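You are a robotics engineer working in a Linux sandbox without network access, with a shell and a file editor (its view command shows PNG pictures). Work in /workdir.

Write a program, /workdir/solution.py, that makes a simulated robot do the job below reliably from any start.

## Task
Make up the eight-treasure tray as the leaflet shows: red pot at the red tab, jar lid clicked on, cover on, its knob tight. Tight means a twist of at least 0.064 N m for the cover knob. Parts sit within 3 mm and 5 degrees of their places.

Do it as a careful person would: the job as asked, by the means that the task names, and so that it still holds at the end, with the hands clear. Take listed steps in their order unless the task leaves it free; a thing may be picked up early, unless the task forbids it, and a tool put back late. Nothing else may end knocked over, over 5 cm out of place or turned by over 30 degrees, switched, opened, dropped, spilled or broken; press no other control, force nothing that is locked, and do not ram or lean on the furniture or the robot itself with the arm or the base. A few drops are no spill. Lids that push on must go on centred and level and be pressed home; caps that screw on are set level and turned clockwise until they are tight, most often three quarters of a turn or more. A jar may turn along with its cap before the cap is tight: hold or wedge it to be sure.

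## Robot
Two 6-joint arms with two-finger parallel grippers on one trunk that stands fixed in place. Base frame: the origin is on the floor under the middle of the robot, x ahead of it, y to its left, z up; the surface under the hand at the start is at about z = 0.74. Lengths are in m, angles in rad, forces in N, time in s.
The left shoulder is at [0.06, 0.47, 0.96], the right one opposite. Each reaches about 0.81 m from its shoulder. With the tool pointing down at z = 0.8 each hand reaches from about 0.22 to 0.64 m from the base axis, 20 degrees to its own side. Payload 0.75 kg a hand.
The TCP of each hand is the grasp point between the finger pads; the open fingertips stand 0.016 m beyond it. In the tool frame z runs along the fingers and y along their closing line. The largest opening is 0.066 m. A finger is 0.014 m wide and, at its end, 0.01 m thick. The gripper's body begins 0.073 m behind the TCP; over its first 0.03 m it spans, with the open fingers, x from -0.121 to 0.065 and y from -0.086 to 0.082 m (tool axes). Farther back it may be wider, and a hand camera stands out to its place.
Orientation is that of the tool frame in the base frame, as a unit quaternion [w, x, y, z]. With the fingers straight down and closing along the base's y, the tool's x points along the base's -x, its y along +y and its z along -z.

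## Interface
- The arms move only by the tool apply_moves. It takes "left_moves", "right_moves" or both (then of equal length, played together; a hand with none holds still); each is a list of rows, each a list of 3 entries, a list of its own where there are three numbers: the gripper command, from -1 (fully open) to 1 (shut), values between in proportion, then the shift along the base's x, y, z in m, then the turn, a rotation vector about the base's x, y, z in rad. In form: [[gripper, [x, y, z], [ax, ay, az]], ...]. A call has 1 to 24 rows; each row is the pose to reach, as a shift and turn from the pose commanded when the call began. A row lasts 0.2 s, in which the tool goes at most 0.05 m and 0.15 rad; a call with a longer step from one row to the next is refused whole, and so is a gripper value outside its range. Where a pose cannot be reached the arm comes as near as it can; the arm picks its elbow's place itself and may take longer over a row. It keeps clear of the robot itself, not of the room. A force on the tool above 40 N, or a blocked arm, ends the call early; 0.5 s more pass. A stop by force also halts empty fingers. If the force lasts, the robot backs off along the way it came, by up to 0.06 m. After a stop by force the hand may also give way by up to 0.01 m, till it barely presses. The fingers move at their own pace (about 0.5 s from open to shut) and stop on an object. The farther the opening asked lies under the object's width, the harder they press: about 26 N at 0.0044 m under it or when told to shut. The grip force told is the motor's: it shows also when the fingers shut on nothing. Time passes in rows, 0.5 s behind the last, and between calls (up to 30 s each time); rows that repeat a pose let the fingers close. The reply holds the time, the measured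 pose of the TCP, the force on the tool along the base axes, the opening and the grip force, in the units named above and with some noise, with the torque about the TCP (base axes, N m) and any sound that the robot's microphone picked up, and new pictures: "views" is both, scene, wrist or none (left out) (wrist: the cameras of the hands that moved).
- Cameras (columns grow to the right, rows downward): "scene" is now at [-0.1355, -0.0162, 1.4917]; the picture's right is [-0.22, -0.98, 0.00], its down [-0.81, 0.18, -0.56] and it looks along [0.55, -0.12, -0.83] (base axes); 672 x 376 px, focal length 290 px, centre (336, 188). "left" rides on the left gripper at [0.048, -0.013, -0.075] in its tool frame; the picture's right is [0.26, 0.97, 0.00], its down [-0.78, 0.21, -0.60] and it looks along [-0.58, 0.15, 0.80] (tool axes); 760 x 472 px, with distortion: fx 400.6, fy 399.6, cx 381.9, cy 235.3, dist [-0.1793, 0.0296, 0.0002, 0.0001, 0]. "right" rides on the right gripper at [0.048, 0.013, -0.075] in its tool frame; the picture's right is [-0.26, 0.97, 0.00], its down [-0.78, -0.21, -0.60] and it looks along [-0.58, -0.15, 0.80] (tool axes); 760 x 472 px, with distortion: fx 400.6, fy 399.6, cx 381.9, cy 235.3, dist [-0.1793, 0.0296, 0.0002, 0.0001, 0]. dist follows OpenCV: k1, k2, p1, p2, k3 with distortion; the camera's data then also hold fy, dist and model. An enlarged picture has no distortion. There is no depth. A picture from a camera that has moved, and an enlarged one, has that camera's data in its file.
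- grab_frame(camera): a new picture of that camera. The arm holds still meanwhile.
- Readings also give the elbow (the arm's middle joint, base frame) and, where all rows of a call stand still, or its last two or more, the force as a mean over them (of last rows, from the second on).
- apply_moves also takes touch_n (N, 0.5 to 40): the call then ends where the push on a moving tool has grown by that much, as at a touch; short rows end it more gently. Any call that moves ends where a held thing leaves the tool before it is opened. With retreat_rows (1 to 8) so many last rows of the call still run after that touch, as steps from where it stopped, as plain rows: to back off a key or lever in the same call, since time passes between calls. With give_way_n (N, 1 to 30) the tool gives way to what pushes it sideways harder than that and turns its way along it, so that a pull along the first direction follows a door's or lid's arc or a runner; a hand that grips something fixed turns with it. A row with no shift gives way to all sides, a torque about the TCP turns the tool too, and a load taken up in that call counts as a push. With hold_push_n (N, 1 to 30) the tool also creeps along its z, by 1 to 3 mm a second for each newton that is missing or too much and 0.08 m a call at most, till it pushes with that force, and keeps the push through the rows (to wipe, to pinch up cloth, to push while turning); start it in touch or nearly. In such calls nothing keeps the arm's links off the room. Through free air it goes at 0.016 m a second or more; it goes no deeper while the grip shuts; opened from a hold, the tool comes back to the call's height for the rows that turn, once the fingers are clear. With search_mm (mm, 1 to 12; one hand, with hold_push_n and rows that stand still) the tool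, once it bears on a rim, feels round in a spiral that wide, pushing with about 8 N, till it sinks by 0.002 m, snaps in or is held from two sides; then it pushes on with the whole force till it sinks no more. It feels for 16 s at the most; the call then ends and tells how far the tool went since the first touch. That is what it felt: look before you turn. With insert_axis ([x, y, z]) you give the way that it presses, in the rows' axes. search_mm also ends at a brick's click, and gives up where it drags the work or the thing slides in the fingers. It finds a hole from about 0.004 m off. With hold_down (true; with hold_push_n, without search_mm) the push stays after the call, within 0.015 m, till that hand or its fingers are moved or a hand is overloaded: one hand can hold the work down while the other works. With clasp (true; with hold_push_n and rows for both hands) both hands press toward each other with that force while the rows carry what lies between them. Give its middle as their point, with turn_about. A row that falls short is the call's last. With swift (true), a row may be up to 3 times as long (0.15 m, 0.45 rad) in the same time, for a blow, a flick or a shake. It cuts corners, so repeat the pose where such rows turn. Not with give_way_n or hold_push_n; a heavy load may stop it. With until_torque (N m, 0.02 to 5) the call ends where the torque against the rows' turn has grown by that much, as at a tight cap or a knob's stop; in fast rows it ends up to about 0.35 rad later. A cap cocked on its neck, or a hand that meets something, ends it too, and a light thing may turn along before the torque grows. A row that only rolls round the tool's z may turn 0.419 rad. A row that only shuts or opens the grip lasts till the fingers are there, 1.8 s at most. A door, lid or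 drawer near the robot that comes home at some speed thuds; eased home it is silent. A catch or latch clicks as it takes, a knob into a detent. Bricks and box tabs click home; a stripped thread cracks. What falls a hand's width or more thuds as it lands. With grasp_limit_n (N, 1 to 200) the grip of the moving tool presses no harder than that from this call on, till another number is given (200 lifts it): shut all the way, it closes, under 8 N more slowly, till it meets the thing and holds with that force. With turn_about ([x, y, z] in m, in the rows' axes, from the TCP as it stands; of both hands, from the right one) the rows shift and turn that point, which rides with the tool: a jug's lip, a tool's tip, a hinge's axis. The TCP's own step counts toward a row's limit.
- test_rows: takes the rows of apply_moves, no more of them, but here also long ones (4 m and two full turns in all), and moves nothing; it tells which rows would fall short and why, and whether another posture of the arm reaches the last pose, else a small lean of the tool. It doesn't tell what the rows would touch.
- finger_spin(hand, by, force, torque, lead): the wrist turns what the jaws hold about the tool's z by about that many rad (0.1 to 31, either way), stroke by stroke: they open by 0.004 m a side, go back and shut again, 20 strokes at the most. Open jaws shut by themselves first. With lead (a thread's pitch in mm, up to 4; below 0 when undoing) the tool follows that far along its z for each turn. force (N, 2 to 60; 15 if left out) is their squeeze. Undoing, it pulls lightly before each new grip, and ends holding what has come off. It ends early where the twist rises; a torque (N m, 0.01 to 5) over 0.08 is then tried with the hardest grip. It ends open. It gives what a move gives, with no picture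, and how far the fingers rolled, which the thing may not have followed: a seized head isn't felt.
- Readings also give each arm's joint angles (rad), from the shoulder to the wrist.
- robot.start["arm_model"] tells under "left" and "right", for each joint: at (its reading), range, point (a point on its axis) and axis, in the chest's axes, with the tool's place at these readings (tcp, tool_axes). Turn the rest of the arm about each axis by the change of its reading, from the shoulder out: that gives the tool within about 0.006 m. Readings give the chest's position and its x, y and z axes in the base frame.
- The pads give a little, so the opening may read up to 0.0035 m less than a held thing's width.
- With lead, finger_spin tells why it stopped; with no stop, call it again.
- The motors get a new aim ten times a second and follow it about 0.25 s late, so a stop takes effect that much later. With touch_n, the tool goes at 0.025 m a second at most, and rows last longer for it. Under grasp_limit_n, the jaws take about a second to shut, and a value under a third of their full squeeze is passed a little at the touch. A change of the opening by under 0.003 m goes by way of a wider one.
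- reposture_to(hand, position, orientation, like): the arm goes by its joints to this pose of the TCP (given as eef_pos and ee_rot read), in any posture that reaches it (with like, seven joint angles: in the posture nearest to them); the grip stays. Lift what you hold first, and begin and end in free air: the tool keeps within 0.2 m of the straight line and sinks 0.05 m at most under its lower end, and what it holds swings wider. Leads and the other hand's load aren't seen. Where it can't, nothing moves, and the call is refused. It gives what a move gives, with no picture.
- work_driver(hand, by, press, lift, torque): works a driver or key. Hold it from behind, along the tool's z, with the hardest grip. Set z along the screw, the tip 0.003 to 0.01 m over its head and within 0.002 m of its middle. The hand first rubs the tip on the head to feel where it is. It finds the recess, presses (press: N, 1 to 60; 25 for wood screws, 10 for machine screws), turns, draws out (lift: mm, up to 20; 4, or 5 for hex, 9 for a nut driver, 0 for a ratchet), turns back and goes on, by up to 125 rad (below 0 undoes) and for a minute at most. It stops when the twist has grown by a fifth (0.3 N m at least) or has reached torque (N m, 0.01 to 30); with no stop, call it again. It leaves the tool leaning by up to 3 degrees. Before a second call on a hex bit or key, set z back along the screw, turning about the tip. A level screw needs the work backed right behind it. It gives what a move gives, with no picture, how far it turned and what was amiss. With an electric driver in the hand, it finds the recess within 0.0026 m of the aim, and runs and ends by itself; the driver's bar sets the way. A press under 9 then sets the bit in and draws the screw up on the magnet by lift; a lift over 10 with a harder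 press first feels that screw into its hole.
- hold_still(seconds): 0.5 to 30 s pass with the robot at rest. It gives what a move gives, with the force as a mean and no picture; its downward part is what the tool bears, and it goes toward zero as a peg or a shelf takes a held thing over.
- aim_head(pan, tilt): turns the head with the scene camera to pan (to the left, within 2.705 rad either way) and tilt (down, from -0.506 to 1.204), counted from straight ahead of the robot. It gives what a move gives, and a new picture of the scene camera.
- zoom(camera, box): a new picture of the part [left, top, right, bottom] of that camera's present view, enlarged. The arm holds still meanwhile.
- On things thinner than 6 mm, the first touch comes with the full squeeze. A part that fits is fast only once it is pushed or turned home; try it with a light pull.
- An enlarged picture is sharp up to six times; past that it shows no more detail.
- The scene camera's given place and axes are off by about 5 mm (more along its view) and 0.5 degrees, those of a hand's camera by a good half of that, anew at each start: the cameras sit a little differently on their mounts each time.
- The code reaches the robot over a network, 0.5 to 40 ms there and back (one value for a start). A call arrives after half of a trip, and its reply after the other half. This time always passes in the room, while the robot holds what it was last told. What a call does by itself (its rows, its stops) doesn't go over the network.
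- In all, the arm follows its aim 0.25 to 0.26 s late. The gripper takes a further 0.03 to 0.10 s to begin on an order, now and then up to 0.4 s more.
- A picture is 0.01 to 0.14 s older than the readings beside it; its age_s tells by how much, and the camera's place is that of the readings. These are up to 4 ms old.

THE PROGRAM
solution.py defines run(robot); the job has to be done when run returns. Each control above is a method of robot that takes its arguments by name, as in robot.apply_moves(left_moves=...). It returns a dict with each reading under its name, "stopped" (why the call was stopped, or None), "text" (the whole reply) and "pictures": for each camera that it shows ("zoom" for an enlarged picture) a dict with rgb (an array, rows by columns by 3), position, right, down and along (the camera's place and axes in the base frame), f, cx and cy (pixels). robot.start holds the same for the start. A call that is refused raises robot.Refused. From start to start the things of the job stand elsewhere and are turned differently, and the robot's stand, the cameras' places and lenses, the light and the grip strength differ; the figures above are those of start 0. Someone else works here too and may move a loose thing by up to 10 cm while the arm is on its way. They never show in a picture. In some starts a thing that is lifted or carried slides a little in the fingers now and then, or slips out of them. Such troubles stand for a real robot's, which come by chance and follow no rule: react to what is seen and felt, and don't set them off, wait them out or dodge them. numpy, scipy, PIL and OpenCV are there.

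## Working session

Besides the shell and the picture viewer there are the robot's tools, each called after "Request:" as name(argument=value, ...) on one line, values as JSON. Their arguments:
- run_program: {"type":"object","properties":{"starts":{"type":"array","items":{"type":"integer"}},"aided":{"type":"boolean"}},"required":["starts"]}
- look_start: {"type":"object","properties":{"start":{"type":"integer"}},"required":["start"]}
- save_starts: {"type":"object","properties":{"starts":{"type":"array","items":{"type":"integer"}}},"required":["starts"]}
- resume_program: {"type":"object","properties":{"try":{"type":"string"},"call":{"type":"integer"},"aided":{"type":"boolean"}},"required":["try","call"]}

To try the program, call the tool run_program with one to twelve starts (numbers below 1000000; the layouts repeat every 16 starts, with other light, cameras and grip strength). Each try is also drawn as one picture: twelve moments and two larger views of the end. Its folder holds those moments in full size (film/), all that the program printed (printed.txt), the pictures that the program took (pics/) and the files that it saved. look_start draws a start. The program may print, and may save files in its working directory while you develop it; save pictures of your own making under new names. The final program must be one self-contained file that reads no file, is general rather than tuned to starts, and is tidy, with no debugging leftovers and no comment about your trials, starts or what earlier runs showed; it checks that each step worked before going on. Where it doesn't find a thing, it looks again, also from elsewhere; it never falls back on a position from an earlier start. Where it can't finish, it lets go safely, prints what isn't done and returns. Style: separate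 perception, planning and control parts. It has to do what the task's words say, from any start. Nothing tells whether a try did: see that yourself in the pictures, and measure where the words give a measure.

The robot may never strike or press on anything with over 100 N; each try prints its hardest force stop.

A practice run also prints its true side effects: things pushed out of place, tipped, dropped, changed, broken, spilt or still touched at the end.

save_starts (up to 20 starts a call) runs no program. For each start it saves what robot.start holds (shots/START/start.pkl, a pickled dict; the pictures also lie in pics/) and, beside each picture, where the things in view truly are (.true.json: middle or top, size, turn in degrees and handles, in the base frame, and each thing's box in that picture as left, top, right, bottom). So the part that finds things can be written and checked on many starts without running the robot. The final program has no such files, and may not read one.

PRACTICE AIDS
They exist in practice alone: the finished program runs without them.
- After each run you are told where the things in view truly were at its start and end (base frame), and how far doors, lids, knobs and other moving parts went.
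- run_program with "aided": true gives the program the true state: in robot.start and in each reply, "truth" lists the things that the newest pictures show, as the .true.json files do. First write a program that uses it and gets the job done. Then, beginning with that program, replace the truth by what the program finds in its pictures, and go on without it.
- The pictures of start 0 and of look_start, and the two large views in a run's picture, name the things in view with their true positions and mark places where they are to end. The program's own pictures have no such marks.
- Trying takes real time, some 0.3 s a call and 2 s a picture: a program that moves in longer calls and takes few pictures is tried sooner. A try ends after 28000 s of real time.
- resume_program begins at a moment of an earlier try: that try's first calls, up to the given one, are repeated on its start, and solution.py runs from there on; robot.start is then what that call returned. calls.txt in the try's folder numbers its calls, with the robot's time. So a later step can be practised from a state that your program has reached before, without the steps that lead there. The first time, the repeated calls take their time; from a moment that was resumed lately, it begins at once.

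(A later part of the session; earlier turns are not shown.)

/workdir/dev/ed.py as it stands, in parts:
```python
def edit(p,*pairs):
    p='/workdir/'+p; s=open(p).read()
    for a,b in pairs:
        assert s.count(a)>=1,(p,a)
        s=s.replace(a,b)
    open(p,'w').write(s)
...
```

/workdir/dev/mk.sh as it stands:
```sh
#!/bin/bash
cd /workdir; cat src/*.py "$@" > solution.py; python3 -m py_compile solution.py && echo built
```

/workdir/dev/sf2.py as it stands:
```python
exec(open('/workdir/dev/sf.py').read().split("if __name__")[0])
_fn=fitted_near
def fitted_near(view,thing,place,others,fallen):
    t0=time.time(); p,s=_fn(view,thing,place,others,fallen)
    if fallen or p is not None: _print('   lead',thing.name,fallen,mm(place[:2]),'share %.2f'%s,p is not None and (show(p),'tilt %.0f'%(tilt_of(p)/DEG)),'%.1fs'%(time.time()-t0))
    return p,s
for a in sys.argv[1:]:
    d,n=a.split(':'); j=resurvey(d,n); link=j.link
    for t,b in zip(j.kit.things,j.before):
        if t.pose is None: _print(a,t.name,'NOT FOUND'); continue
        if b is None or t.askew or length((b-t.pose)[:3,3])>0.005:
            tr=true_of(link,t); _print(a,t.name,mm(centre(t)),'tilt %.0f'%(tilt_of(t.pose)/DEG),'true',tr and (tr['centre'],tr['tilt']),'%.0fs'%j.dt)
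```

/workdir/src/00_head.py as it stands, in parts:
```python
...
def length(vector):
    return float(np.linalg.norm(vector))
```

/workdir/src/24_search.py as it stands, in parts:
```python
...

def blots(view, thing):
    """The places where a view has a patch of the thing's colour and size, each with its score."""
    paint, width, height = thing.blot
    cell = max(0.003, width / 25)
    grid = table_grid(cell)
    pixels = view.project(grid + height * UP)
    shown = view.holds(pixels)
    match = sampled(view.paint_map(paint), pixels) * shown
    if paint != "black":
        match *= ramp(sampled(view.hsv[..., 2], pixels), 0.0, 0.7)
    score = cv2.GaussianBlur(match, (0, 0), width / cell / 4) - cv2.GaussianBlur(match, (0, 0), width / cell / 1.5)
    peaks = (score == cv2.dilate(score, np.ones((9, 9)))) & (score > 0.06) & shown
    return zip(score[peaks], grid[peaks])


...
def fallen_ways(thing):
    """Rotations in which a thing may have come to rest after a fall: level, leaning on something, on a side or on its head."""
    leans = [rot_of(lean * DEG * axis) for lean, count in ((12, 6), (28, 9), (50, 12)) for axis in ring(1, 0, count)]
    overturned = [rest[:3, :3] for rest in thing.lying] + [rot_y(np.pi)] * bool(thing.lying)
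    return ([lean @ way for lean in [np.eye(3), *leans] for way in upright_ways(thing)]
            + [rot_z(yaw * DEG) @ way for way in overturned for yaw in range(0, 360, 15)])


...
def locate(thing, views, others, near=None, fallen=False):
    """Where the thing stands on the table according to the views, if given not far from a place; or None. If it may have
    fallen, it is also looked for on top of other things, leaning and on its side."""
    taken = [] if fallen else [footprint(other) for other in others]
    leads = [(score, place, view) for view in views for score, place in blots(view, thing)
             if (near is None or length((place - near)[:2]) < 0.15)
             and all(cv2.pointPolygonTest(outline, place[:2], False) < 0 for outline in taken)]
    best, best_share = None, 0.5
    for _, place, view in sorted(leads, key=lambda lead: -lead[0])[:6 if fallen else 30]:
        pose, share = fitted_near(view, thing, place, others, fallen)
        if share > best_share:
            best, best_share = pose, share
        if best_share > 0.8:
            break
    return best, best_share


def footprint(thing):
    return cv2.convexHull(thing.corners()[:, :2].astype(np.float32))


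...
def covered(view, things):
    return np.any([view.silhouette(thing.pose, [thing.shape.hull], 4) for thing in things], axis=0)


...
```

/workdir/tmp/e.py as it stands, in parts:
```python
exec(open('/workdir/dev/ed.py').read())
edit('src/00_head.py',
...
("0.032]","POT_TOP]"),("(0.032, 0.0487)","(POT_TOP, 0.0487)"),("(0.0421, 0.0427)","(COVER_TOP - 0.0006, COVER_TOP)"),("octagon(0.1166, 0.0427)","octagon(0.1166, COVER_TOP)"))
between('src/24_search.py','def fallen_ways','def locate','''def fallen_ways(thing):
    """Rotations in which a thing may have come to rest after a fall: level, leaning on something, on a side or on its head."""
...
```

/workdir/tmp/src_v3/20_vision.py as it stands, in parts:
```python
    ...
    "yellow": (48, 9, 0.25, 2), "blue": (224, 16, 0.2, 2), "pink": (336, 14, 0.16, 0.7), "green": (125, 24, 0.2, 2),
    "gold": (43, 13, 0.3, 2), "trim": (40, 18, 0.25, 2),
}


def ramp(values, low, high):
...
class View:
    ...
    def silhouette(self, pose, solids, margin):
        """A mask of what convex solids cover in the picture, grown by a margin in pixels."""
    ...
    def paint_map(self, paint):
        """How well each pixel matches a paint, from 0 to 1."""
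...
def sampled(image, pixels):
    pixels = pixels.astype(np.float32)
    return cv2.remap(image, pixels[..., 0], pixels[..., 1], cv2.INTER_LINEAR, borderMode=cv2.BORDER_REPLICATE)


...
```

View /workdir/tmp/a.png

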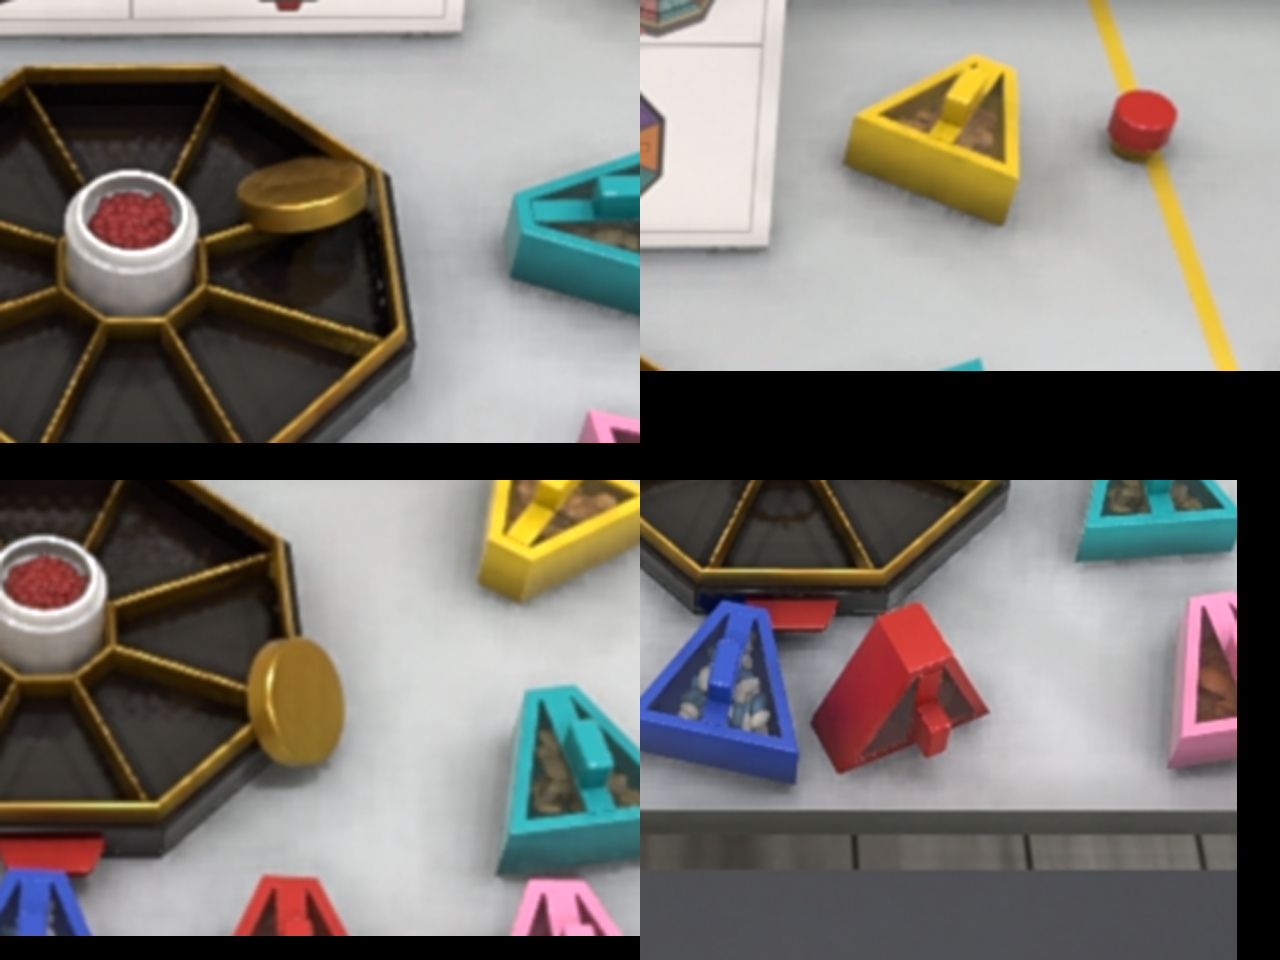

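```bash
cd /workdir && export OMP_NUM_THREADS=1 OPENBLAS_NUM_THREADS=1; cat dev/ed.py; python3 - <<'EOF'
exec(open('dev/ed.py').read())
edit('src/24_search.py', '''for lean, count in ((12, 6), (28, 9), (50, 12)) for axis''', '''for lean, count in ((12, 6), (30, 10)) for axis''')
edit('src/24_search.py', '''    taken = [] if fallen else [footprint(other) for other in others]
    leads = [(score, place, view) for view in views for score, place in blots(view, thing)
             if (near is None or length((place - near)[:2]) < 0.15)
             and all(cv2.pointPolygonTest(outline, place[:2], False) < 0 for outline in taken)]
''', '''    taken = [] if fallen else [footprint(other) for other in others]
    alike = [other for other in others if fallen and not other.placed and other.blot[0] in LIKE_PAINTS.get(thing.blot[0], ())]
    leads = [(score, place, view) for view in views for score, place in blots(view, thing, alike)
             if (near is None or length((place - near)[:2]) < 0.15)
             and all(cv2.pointPolygonTest(outline, place[:2], False) < 0 for outline in taken)]
''')
edit('src/24_search.py', '''        if best_share > 0.8:
            break
    return best, best_share''', '''        if best_share > (0.9 if fallen else 0.8):
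            break
    return best, best_share''')
edit('src/24_search.py', '''def blots(view, thing):
    """The places where a view has a patch of the thing's colour and size, each with its score."""''', '''def blots(view, thing, alike):
    """The places where a view has a patch of the thing's colour and size that is none of the things alike, each with its score."""''')
edit('src/24_search.py', '''    match = sampled(view.paint_map(paint), pixels) * shown
''', '''    match = sampled(view.paint_map(paint) * ~covered(view, alike), pixels) * shown
''')
edit('src/24_search.py', '''    return np.any([view.silhouette(thing.pose, [thing.shape.hull], 4) for thing in things], axis=0)''', '''    return np.any([view.silhouette(thing.pose, [thing.shape.hull], 4) for thing in things], axis=0)''')
edit('src/20_vision.py', '''"trim": (40, 18, 0.25, 2),
}
''', '''"trim": (40, 18, 0.25, 2),
}
LIKE_PAINTS = {"gold": ("yellow", "orange"), "yellow": ("gold",), "red": ("red", "orange", "pink")}
''')
EOF
python3 dev/sf2.py 022_start45:84 022_start34:68 022_start32:141 022_start34:89 022_start34:109 022_start34:131 | grep -v False
```

```text
def edit(p,*pairs):
    p='/workdir/'+p; s=open(p).read()
    for a,b in pairs:
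        assert s.count(a)>=1,(p,a)
        s=s.replace(a,b)
    open(p,'w').write(s)
def between(p,a,b,new):
    p='/workdir/'+p; s=open(p).read(); i=s.index(a); j=s.index(b,i) if b else len(s)
    open(p,'w').write(s[:i]+new+s[j:])
   lead jar lid True [ 708. -313.] share 0.83 ('[ 673.8 -301.4   16.6] [21.2 29.   2.1]', 'tilt 36') 0.4s
022_start45:84 jar lid [ 676.1 -303.   760.8] tilt 39 true ([0.53, -0.125, 0.765], 29) 4s
   lead jar lid True [ 468. -139.] share 1.00 ('[ 450.9 -139.7   26.8] [-65.4 -29.2  -0.5]', 'tilt 72') 0.6s
022_start34:68 jar lid [ 449.7 -134.8  767.2] tilt 73 true ([0.462, -0.137, 0.766], 52) 4s
   lead red pot True [312. -91.] share 0.91 ('[287.4 -99.2  37.3] [-114.4  -24.4 -113.5]', 'tilt 90') 4.1s
022_start32:141 red pot [311.9 -89.1 774.7] tilt 90 true ([0.294, -0.105, 0.777], 90) 14s
022_start34:89 tray [494.5   2.8 755.5] tilt 0 true ([0.504, 0.004, 0.755], 0) 5s
022_start34:89 cover [500.6 241.2 767. ] tilt 0 true ([0.511, 0.243, 0.767], 0) 5s
022_start34:89 seed jar [503.3   2.7 769.5] tilt 0 true ([0.513, 0.003, 0.769], 0) 5s
022_start34:89 jar lid [ 458.2 -161.4  746. ] tilt 0 true ([0.468, -0.16, 0.746], 180) 5s
022_start34:109 cover [481.8 255.8 767. ] tilt 0 true ([0.493, 0.257, 0.767], 0) 3s
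022_start34:131 blue pot [ 516.4 -320.5  765.5] tilt 0 true ([0.526, -0.319, 0.765], 0) 3sTraceback (most recent call last):
  File "<stdin>", line 2, in <module>
  File "<string>", line 3, in edit
ValueError: too many values to unpack (expected 2)
```

```bash
cd /workdir && export OMP_NUM_THREADS=1 OPENBLAS_NUM_THREADS=1; python3 - <<'EOF'
exec(open('dev/ed.py').read())
edit('src/24_search.py', ('''for lean, count in ((12, 6), (28, 9), (50, 12)) for axis''', '''for lean, count in ((12, 6), (30, 10)) for axis'''),
('''    taken = [] if fallen else [footprint(other) for other in others]
    leads = [(score, place, view) for view in views for score, place in blots(view, thing)
''', '''    taken = [] if fallen else [footprint(other) for other in others]
    alike = [other for other in others if fallen and not other.placed and other.blot[0] in LIKE_PAINTS.get(thing.blot[0], ())]
    leads = [(score, place, view) for view in views for score, place in blots(view, thing, alike)
'''),
('''        if best_share > 0.8:
            break
    return best, best_share''', '''        if best_share > (0.9 if fallen else 0.8):
            break
    return best, best_share'''),
('''def blots(view, thing):
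    """The places where a view has a patch of the thing's colour and size, each with its score."""''', '''def blots(view, thing, alike):
    """The places where a view has a patch of the thing's colour and size, beside the things alike; each with its score."""'''),
('''    match = sampled(view.paint_map(paint), pixels) * shown
''', '''    match = sampled(view.paint_map(paint) * ~covered(view, alike), pixels) * shown
'''))
edit('src/20_vision.py', ('''"trim": (40, 18, 0.25, 2),
}
''', '''"trim": (40, 18, 0.25, 2),
}
LIKE_PAINTS = {"gold": ("yellow", "orange"), "yellow": ("gold",), "red": ("red", "orange", "pink")}
'''))
EOF
python3 dev/sf2.py 022_start45:84 022_start34:68 022_start32:141 | grep -v False
```

```text
   lead jar lid True [ 546. -136.] share 0.83 ('[ 532.4 -128.8   18. ] [-10.9  24.8  -0.6]', 'tilt 27') 0.5s
   lead jar lid True [ 549. -139.] share 0.82 ('[ 526.3 -128.2   24.4] [-10.2  26.1   1.5]', 'tilt 28') 0.5s
   lead jar lid True [ 342. -469.] share 0.38 ('[ 332.  -456.6   14.7] [30.8  4.8  1.4]', 'tilt 31') 0.4s
   lead jar lid True [555. 260.] share 0.43 ('[511.3 227.6  58.1] [-23.3  24.4  -1. ]', 'tilt 34') 0.5s
   lead jar lid True [555. 260.] share 0.43 ('[498.8 253.5  56.8] [-9.3 33.  -0.1]', 'tilt 34') 0.5s
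   lead jar lid True [ 345. -700.] share 0.49 ('[ 342.2 -695.1   15.1] [-0.3 32.2 -2.7]', 'tilt 32') 0.4s
022_start45:84 jar lid [ 535.9 -127.7  761.8] tilt 28 true ([0.53, -0.125, 0.765], 29) 6s
   lead jar lid True [ 468. -139.] share 0.98 ('[ 452.1 -132.7   23.6] [ 45.1 -21.9   0.3]', 'tilt 50') 0.5s
022_start34:68 jar lid [ 449.9 -136.9  767.3] tilt 52 true ([0.462, -0.137, 0.766], 52) 4s
   lead red pot True [312. -91.] share 0.91 ('[287.4 -99.2  37.3] [-114.4  -24.4 -113.5]', 'tilt 90') 2.7s
022_start32:141 red pot [311.9 -89.1 774.7] tilt 90 true ([0.294, -0.105, 0.777], 90) 12s
```

```bash
cd /workdir && export OMP_NUM_THREADS=1 OPENBLAS_NUM_THREADS=1; cat dev/p1.py; timeout 500 python3 dev/p1.py 1 4 7 9 2>&1 | cut -c1-400 | tail -20
```

```text
exec(open('/workdir/dev/geo2.py').read())
import time,types
NAMES={'tray':'lacquer tray','cover':'tray cover'}
def setup(s):
    st=pickle.load(open(f'shots/{s}/start.pkl','rb')); link=types.SimpleNamespace(readings=st)
    arms=[Arm(link,h) for h in ('left','right')]; kit=Kit()
    poses,H,_=pickle.load(open(f'tmp/survey{s}.pkl','rb'))
    T={t['name']:t for t in json.load(open(f'shots/{s}/pics/000_scene.true.json'))['things']}
    E=np.median([P[:2,3]-T[n]['centre'][:2] for t,P in zip(kit.things,poses) if (n:=t.name.replace(' pot',' snack pot')) in T],axis=0)
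    for t,P in zip(kit.things,poses): t.pose=shifted(P,[-E[0],-E[1],0])
    H=cv2.warpAffine(H,np.array([[1,0,-E[1]/.004],[0,1,-E[0]/.004]]),H.shape[::-1],flags=cv2.INTER_NEAREST)
    pl=Planner(kit,arms,types.SimpleNamespace(foreign=H)); pl.mark_bench()
    return kit,arms,pl
def desc(l,goal):
    return '%s%s%.0f/%.0f'%(l.arm.side[0].upper(),'' if l.spot is None else '>%.2f,%.2f:'%tuple(l.spot[:2,3]),np.arcsin(l.grip[2,0])/-DEG,l.width*1e3)
if __name__=='__main__':
  for s in map(int,sys.argv[1:]):
    kit,arms,pl=setup(s); t0=time.time(); out=[]
    shift,way=pl.tray_shift(np.zeros(3))
    print(s,'shift',shift[:2]*1e3,[t.name for t in way],'%.1fs'%(time.time()-t0))
    for t in way:
        try:
            l=pl.route(t,shifted(kit.place_of(t),shift),pl.swept(shift)); t.pose=l.spot; out.append('aside '+desc(l,None))
        except Trouble: out.append('aside FAIL')
    kit.tray.pose=shifted(kit.tray.pose,shift)
    for t in [kit.jar,kit.lid,*kit.pots,kit.cover,kit.knob]:
        txt=t.name.split()[0 if 'pot' in t.name else -1][:3]+':'
        for k in range(4):
            try: l=pl.route(t,kit.place_of(t))
            except Trouble: txt+='FAIL'; t.pose=kit.place_of(t); break
            txt+=desc(l,None)
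            t.pose=l.spot if l.spot is not None else turned(kit.place_of(t),l.turn)
            if l.spot is None: break
        t.placed=True; out.append(txt)
    print('   ',' '.join(out),'%.0fs'%(time.time()-t0),flush=True)
1 shift [-12. -24.] [] 4.7s
    jar:R10/56 lid:R-15/57 red:R-0/24 tea:R-0/24 ora:L>0.31,-0.11:20/12R-0/24 pur:L>0.34,0.09:-0/24R15/24 yel:R40/24 blu:R30/12 pin:R35/12 gre:L10/12 cov:L30/4 kno:R25/29 7s
4 shift [-36.  18.] ['blue pot'] 5.0s
    aside L>0.40,0.06:-0/24 jar:R>0.40,-0.14:-0/56L35/56 lid:R>0.40,-0.14:5/57L35/57 red:R>0.44,-0.02:5/12L15/24 tea:R30/12 ora:L>0.42,0.41:-0/24L45/24 pur:L40/12 yel:R>0.42,-0.11:35/12L45/12 blu:L25/24 pin:R>0.42,-0.03:5/24L15/24 gre:L-0/24 cov:L20/4 kno:R>0.40,-0.08:45/29L25/29 11s
7 shift [-24.  18.] [] 4.4s
    jar:R35/56 lid:R45/57 red:L20/24 tea:R15/12 ora:L>0.38,-0.05:15/24R30/24 pur:L40/12 yel:R>0.42,-0.11:20/12L45/12 blu:L20/24 pin:R>0.37,-0.03:-0/24L10/24 gre:L-0/24 cov:L20/4 kno:R>0.35,-0.06:-20/29L20/29 9s
9 shift [-30.  30.] [] 4.5s
    jar:R40/56 lid:R40/57 red:L20/24 tea:R15/12 ora:L45/24 pur:L40/12 yel:R>0.45,-0.11:20/24L40/12 blu:L20/24 pin:R>0.34,-0.04:-0/24L5/24 gre:L-0/24 cov:L20/4 kno:R40/29 7s
```

```bash
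cd /workdir && cp -r src tmp/src_v4 && dev/mk.sh dev/hooks.py
```

```text
built
```

Request:
run_program(starts=[48,50,51,55,57,53], aided=true)

```text
start 48: the program ran to its end; ended at 1457 s after 1013 calls; force stops 6, the hardest at 46 N; side effects: none; picture: runs/023_start48/film.png
truly, at the start (base frame, m): lacquer tray middle [0.505, -0.025, 0.755], turned -90.0 degrees; red snack pot middle [0.316, -0.135, 0.765], turned -88.0 degrees; teal snack pot middle [0.432, -0.239, 0.765], turned -85.0 degrees; orange snack pot middle [0.304, 0.333, 0.765], turned 84.0 degrees; purple snack pot middle [0.312, 0.098, 0.765], turned -92.0 degrees; yellow snack pot middle [0.578, -0.262, 0.765], turned 5.0 degrees; blue snack pot middle [0.33, -0.017, 0.765], turned -94.0 degrees; pink snack pot middle [0.315, -0.263, 0.765], turned -80.0 degrees; green snack pot middle [0.328, 0.225, 0.765], turned -88.0 degrees; seed jar middle [0.342, -0.38, 0.763], turned -100.0 degrees; tray cover middle [0.506, 0.247, 0.767], turned -91.0 degrees; jar lid middle [0.476, -0.346, 0.746], turned 91.0 degrees; cover knob middle [0.61, -0.359, 0.753], turned 167.0 degrees; side board middle [0.47, -0.57, 0.795], turned -90.0 degrees; side board middle [0.512, -0.57, 0.795], turned -90.0 degrees; label rail middle [0.428, -0.57, 0.771], turned -90.0 degrees
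truly, at the end (base frame, m): lacquer tray middle [0.487, -0.066, 0.755], turned -91.0 degrees; red snack pot middle [0.426, -0.065, 0.771], turned -91.0 degrees; teal snack pot middle [0.445, -0.115, 0.771], turned -46.0 degrees; orange snack pot middle [0.494, -0.136, 0.771], turned -1.0 degrees; purple snack pot middle [0.545, -0.117, 0.771], turned 44.0 degrees; yellow snack pot middle [0.566, -0.067, 0.771], turned 89.0 degrees; blue snack pot middle [0.546, -0.017, 0.771], turned 133.0 degrees; pink snack pot middle [0.497, 0.005, 0.771], turned 178.0 degrees; green snack pot middle [0.446, -0.015, 0.771], turned -136.0 degrees; seed jar middle [0.496, -0.066, 0.769], turned -152.0 degrees; tray cover middle [0.496, -0.066, 0.789], turned -2.0 degrees; jar lid middle [0.497, -0.066, 0.793], turned 91.0 degrees; cover knob middle [0.496, -0.066, 0.82], turned 171.0 degrees; express label middle [0.437, 0.58, 0.815], turned -90.0 degrees; cone shelf middle [0.331, -0.57, 0.757], turned -90.0 degrees; shelf rest middle [0.331, -0.57, 0.747], turned -90.0 degrees
truly, parts that move: gift box right inner wall turns from 90 (shut) to 0 (open) degrees: 0 at the start, 0 to 0 on the way, 0 at the end; gift box right wall top turns from 90 (shut) to 0 (open) degrees: 0 at the start, 0 to 0 on the way, 0 at the end
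Could not put the seed jar in its place: the seed jar is not where it should be.
Could not clear the hands: the right arm was stopped: stopped in row 6 (right hand): the force on the tool passed its limit at 43 N (the readings are from after the stop); the commanded pose is now the measured one.
Could not clear the hands: the right arm was stopped: stopped in row 6 (right hand): the force on the tool passed its limit at 40 N (the readings are from after the stop); the commanded pose is now the measured one.
Could not clear the hands: the right arm was stopped: stopped in row 6 (right hand): the force on the tool passed its limit at 44 N (the readings are from after the stop); the commanded pose is now the measured one.
Could not clear the hands: the right arm was stopped: stopped in row 6 (right hand): the force on the tool passed its limit at 46 N (the readings are from after the stop); the commanded pose is now the measured one.
Could not clear the hands: the right arm was stopped: stopped in row 6 (right hand): the force on the tool passed its limit at 46 N (the readings are from after the stop); the commanded pose is now the measured one.
Could not clear the hands: the right arm was stopped: stopped in row 6 (right hand): the force on the tool passed its limit at 46 N (the readings are from after the stop); the commanded pose is now the measured one.
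Could not set the seed jar upright: the seed jar is not where it should be.
The tray is made up and its knob is tight.

start 50: the program ran to its end; ended at 1491 s after 1041 calls; force stops 0; side effects: none; picture: runs/023_start50/film.png
truly, at the start (base frame, m): lacquer tray middle [0.505, -0.025, 0.755], turned -90.0 degrees; red snack pot middle [0.327, -0.121, 0.765], turned -93.0 degrees; teal snack pot middle [0.427, -0.253, 0.765], turned -82.0 degrees; orange snack pot middle [0.317, 0.395, 0.765], turned 59.0 degrees; purple snack pot middle [0.331, 0.093, 0.765], turned -91.0 degrees; yellow snack pot middle [0.577, -0.265, 0.765], turned 53.0 degrees; blue snack pot middle [0.33, -0.017, 0.765], turned -94.0 degrees; pink snack pot middle [0.325, -0.232, 0.765], turned -91.0 degrees; green snack pot middle [0.324, 0.231, 0.765], turned -87.0 degrees; seed jar middle [0.309, -0.37, 0.763], turned -69.0 degrees; tray cover middle [0.51, 0.235, 0.767], turned -86.0 degrees; jar lid middle [0.404, -0.382, 0.746], turned 112.0 degrees; cover knob middle [0.63, -0.371, 0.753], turned -48.0 degrees; side board middle [0.47, -0.57, 0.795], turned -90.0 degrees; label rail middle [0.428, -0.57, 0.771], turned -90.0 degrees; cone shelf middle [0.331, -0.57, 0.757], turned -90.0 degrees
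truly, at the end (base frame, m): lacquer tray middle [0.499, -0.035, 0.755], turned -92.0 degrees; red snack pot middle [0.437, -0.033, 0.771], turned -92.0 degrees; teal snack pot middle [0.456, -0.084, 0.771], turned -47.0 degrees; orange snack pot middle [0.504, -0.106, 0.771], turned -3.0 degrees; purple snack pot middle [0.556, -0.087, 0.771], turned 43.0 degrees; yellow snack pot middle [0.578, -0.038, 0.771], turned 87.0 degrees; blue snack pot middle [0.559, 0.012, 0.771], turned 133.0 degrees; pink snack pot middle [0.511, 0.035, 0.771], turned 178.0 degrees; green snack pot middle [0.46, 0.016, 0.771], turned -137.0 degrees; seed jar middle [0.507, -0.035, 0.769], turned 178.0 degrees; tray cover middle [0.507, -0.036, 0.789], turned -48.0 degrees; jar lid middle [0.507, -0.035, 0.792], turned -81.0 degrees; cover knob middle [0.507, -0.036, 0.82], turned 38.0 degrees; express label middle [0.437, 0.58, 0.815], turned -90.0 degrees; cone shelf middle [0.331, -0.57, 0.757], turned -90.0 degrees; shelf rest middle [0.331, -0.57, 0.747], turned -90.0 degrees
truly, parts that move: gift box right inner wall turns from 90 (shut) to 0 (open) degrees: 0 at the start, 0 to 0 on the way, 0 at the end; gift box right wall top turns from 90 (shut) to 0 (open) degrees: 0 at the start, 0 to 0 on the way, 0 at the end
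The tray is made up and its knob is tight.

start 51: the program ran to its end; ended at 1394 s after 906 calls; force stops 0; side effects: none; picture: runs/023_start51/film.png
truly, at the start (base frame, m): lacquer tray middle [0.505, -0.025, 0.755], turned -90.0 degrees; red snack pot middle [0.326, -0.137, 0.765], turned -93.0 degrees; teal snack pot middle [0.445, -0.207, 0.765], turned -11.0 degrees; orange snack pot middle [0.312, 0.378, 0.765], turned -60.0 degrees; purple snack pot middle [0.321, 0.097, 0.765], turned -94.0 degrees; yellow snack pot middle [0.575, -0.21, 0.765], turned -152.0 degrees; blue snack pot middle [0.32, -0.021, 0.765], turned -94.0 degrees; pink snack pot middle [0.34, -0.241, 0.765], turned -86.0 degrees; green snack pot middle [0.321, 0.256, 0.765], turned -80.0 degrees; seed jar middle [0.35, -0.389, 0.763], turned -96.0 degrees; tray cover middle [0.511, 0.259, 0.767], turned -86.0 degrees; jar lid middle [0.427, -0.317, 0.746], turned 2.0 degrees; cover knob middle [0.534, -0.352, 0.753], turned 148.0 degrees; leaflet middle [0.748, -0.005, 0.873], turned -90.0 degrees
truly, at the end (base frame, m): lacquer tray middle [0.491, -0.075, 0.755], turned -93.0 degrees; red snack pot middle [0.43, -0.071, 0.771], turned -93.0 degrees; teal snack pot middle [0.447, -0.122, 0.771], turned -48.0 degrees; orange snack pot middle [0.496, -0.146, 0.771], turned -3.0 degrees; purple snack pot middle [0.547, -0.128, 0.771], turned 42.0 degrees; yellow snack pot middle [0.571, -0.079, 0.771], turned 87.0 degrees; blue snack pot middle [0.553, -0.028, 0.771], turned 132.0 degrees; pink snack pot middle [0.504, -0.005, 0.771], turned 177.0 degrees; green snack pot middle [0.453, -0.023, 0.771], turned -138.0 degrees; seed jar middle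 [0.5, -0.075, 0.769], turned 4.0 degrees; tray cover middle [0.5, -0.076, 0.789], turned -4.0 degrees; jar lid middle [0.5, -0.075, 0.793], turned -45.0 degrees; cover knob middle [0.5, -0.076, 0.82], turned -170.0 degrees; express label middle [0.437, 0.58, 0.815], turned -90.0 degrees; cone shelf middle [0.331, -0.57, 0.757], turned -90.0 degrees; shelf rest middle [0.331, -0.57, 0.747], turned -90.0 degrees
truly, parts that move: gift box right inner wall turns from 90 (shut) to 0 (open) degrees: 0 at the start, 0 to 0 on the way, 0 at the end; gift box right wall top turns from 90 (shut) to 0 (open) degrees: 0 at the start, 0 to 0 on the way, 0 at the end
Could not put the seed jar in its place: the seed jar is not where it should be.
The tray is made up and its knob is tight.

start 55: the program ran to its end; ended at 861 s after 601 calls; force stops 0; side effects: none; picture: runs/023_start55/film.png
truly, at the start (base frame, m): lacquer tray middle [0.555, 0.025, 0.755], turned -90.0 degrees; red snack pot middle [0.365, -0.081, 0.765], turned -89.0 degrees; teal snack pot middle [0.495, -0.159, 0.765], turned -4.0 degrees; orange snack pot middle [0.335, 0.416, 0.765], turned 81.0 degrees; purple snack pot middle [0.38, 0.146, 0.765], turned -92.0 degrees; yellow snack pot middle [0.621, -0.191, 0.765], turned 127.0 degrees; blue snack pot middle [0.361, 0.034, 0.765], turned -91.0 degrees; pink snack pot middle [0.388, -0.191, 0.765], turned -91.0 degrees; green snack pot middle [0.365, 0.266, 0.765], turned -84.0 degrees; seed jar middle [0.405, -0.285, 0.763], turned -15.0 degrees; tray cover middle [0.555, 0.283, 0.767], turned -90.0 degrees; jar lid middle [0.525, -0.3, 0.746], turned -173.0 degrees; cover knob middle [0.666, -0.411, 0.753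], turned -140.0 degrees
truly, at the end (base frame, m): lacquer tray middle [0.529, 0.061, 0.755], turned -91.0 degrees; red snack pot middle [0.468, 0.061, 0.771], turned -91.0 degrees; teal snack pot middle [0.488, 0.012, 0.771], turned -45.0 degrees; orange snack pot middle [0.538, -0.011, 0.771], turned -1.0 degrees; purple snack pot middle [0.587, 0.01, 0.771], turned 45.0 degrees; yellow snack pot middle [0.608, 0.059, 0.771], turned 90.0 degrees; blue snack pot middle [0.588, 0.11, 0.771], turned 134.0 degrees; pink snack pot middle [0.539, 0.131, 0.771], turned 179.0 degrees; green snack pot middle [0.489, 0.111, 0.771], turned -136.0 degrees; seed jar middle [0.538, 0.061, 0.769], turned -115.0 degrees; tray cover middle [0.538, 0.061, 0.789], turned -91.0 degrees; jar lid middle [0.538, 0.061, 0.792], turned -69.0 degrees; cover knob middle [0.666, -0.411, 0.753], turned -140.0 degrees; cone shelf middle [0.381, -0.52, 0.757], turned -90.0 degrees; express label middle [0.487, 0.63, 0.815], turned -90.0 degrees; shelf rest middle [0.381, -0.52, 0.747], turned -90.0 degrees
truly, parts that move: gift box right inner wall turns from 90 (shut) to 0 (open) degrees: 0 at the start, 0 to 0 on the way, 0 at the end; gift box right wall top turns from 90 (shut) to 0 (open) degrees: 0 at the start, 0 to 0 on the way, 0 at the end
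Could not put the cover knob in its place: the cover knob is not where it should be.
Could not put the cover knob in its place: the cover knob is not where it should be.
Could not put the cover knob in its place: the cover knob is not where it should be.
Could not put the cover knob in its place: the cover knob is not where it should be.
Could not put the cover knob in its place: the cover knob is not where it should be.
Could not put the cover knob in its place: the cover knob is not where it should be.
Could not put the cover knob in its place: the cover knob is not where it should be.
Could not put the cover knob in its place: the cover knob is not where it should be.
Could not put the cover knob in its place: the cover knob is not where it should be.
Could not put the cover knob in its place: the cover knob is not where it should be.
Not done: put the cover knob in its place; tighten the cover knob.

start 57: the program ran to its end; ended at 1315 s after 832 calls; force stops 0; side effects: none; picture: runs/023_start57/film.png
truly, at the start (base frame, m): lacquer tray middle [0.555, 0.025, 0.755], turned -90.0 degrees; red snack pot middle [0.376, -0.078, 0.765], turned -90.0 degrees; teal snack pot middle [0.489, -0.181, 0.765], turned -78.0 degrees; orange snack pot middle [0.332, 0.38, 0.765], turned 66.0 degrees; purple snack pot middle [0.369, 0.15, 0.765], turned -81.0 degrees; yellow snack pot middle [0.614, -0.163, 0.765], turned 66.0 degrees; blue snack pot middle [0.349, 0.031, 0.765], turned 96.0 degrees; pink snack pot middle [0.38, -0.179, 0.765], turned -89.0 degrees; green snack pot middle [0.37, 0.265, 0.765], turned -95.0 degrees; seed jar middle [0.355, -0.282, 0.763], turned -93.0 degrees; tray cover middle [0.556, 0.299, 0.767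], turned -91.0 degrees; jar lid middle [0.598, -0.318, 0.746], turned -102.0 degrees; cover knob middle [0.718, -0.311, 0.753], turned -165.0 degrees
truly, at the end (base frame, m): lacquer tray middle [0.525, 0.057, 0.755], turned -91.0 degrees; red snack pot middle [0.464, 0.058, 0.771], turned -91.0 degrees; teal snack pot middle [0.483, 0.008, 0.771], turned -46.0 degrees; orange snack pot middle [0.533, -0.014, 0.771], turned -1.0 degrees; purple snack pot middle [0.582, 0.006, 0.771], turned 44.0 degrees; yellow snack pot middle [0.604, 0.056, 0.771], turned 89.0 degrees; blue snack pot middle [0.584, 0.107, 0.771], turned 134.0 degrees; pink snack pot middle [0.535, 0.127, 0.771], turned 179.0 degrees; green snack pot middle [0.485, 0.107, 0.771], turned -136.0 degrees; seed jar middle [0.533, 0.058, 0.769], turned 68.0 degrees; tray cover middle [0.534, 0.057, 0.789], turned -92.0 degrees; jar lid middle [0.533, 0.058, 0.792], turned 19.0 degrees; cover knob middle [0.534, 0.057, 0.82], turned -107.0 degrees; cone shelf middle [0.381, -0.52, 0.757], turned -90.0 degrees; express label middle [0.487, 0.63, 0.815], turned -90.0 degrees; shelf rest middle [0.381, -0.52, 0.747], turned -90.0 degrees
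truly, parts that move: gift box right inner wall turns from 90 (shut) to 0 (open) degrees: 0 at the start, 0 to 0 on the way, 0 at the end; gift box right wall top turns from 90 (shut) to 0 (open) degrees: 0 at the start, 0 to 0 on the way, 0 at the end
Planning anew: the seed jar has been moved.
Could not put the yellow pot in its place: the left arm was stopped: stopped in row 2 (left hand): the held thing left the tool; the commanded pose is now the measured one.
The tray is made up and its knob is tight.

start 53: the program ran to its end; ended at 1420 s after 961 calls; force stops 0; side effects: none; picture: runs/023_start53/film.png
truly, at the start (base frame, m): lacquer tray middle [0.505, -0.025, 0.755], turned -90.0 degrees; red snack pot middle [0.33, -0.128, 0.765], turned -87.0 degrees; teal snack pot middle [0.472, -0.253, 0.765], turned -75.0 degrees; orange snack pot middle [0.328, 0.322, 0.765], turned 170.0 degrees; purple snack pot middle [0.306, 0.089, 0.765], turned -171.0 degrees; yellow snack pot middle [0.665, -0.276, 0.765], turned 179.0 degrees; blue snack pot middle [0.324, -0.017, 0.765], turned -85.0 degrees; pink snack pot middle [0.356, -0.278, 0.765], turned -82.0 degrees; green snack pot middle [0.313, 0.215, 0.765], turned -84.0 degrees; seed jar middle [0.383, -0.382, 0.763], turned 14.0 degrees; tray cover middle [0.521, 0.25, 0.767], turned -90.0 degrees; jar lid middle [0.567, -0.223, 0.746], turned 97.0 degrees; cover knob middle [0.627, -0.374, 0.753], turned -72.0 degrees; side board middle [0.47, -0.57, 0.795], turned -90.0 degrees; label rail middle [0.428, -0.57, 0.771], turned -90.0 degrees; side board middle [0.512, -0.57, 0.795], turned -90.0 degrees
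truly, at the end (base frame, m): lacquer tray middle [0.482, -0.054, 0.755], turned -91.0 degrees; red snack pot middle [0.421, -0.052, 0.771], turned -91.0 degrees; teal snack pot middle [0.44, -0.102, 0.771], turned -46.0 degrees; orange snack pot middle [0.49, -0.124, 0.771], turned -1.0 degrees; purple snack pot middle [0.539, -0.105, 0.771], turned 44.0 degrees; yellow snack pot middle [0.561, -0.056, 0.771], turned 89.0 degrees; blue snack pot middle [0.542, -0.005, 0.771], turned 134.0 degrees; pink snack pot middle [0.492, 0.017, 0.771], turned 180.0 degrees; green snack pot middle [0.442, -0.003, 0.771], turned -136.0 degrees; seed jar middle [0.49, -0.054, 0.769], turned -29.0 degrees; tray cover middle [0.491, -0.054, 0.789], turned -47.0 degrees; jar lid middle [0.49, -0.054, 0.792], turned 95.0 degrees; cover knob middle [0.491, -0.054, 0.82], turned 23.0 degrees; express label middle [0.437, 0.58, 0.815], turned -90.0 degrees; cone shelf middle [0.331, -0.57, 0.757], turned -90.0 degrees; shelf rest middle [0.331, -0.57, 0.747], turned -90.0 degrees
truly, parts that move: gift box right inner wall turns from 90 (shut) to 0 (open) degrees: 0 at the start, 0 to 0 on the way, 0 at the end; gift box right wall top turns from 90 (shut) to 0 (open) degrees: 0 at the start, 0 to 0 on the way, 0 at the end
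Could not put the red pot in its place: the right arm was stopped: stopped in row 1 (right hand): the held thing left the tool; the commanded pose is now the measured one.
The tray is made up and its knob is tight.
```

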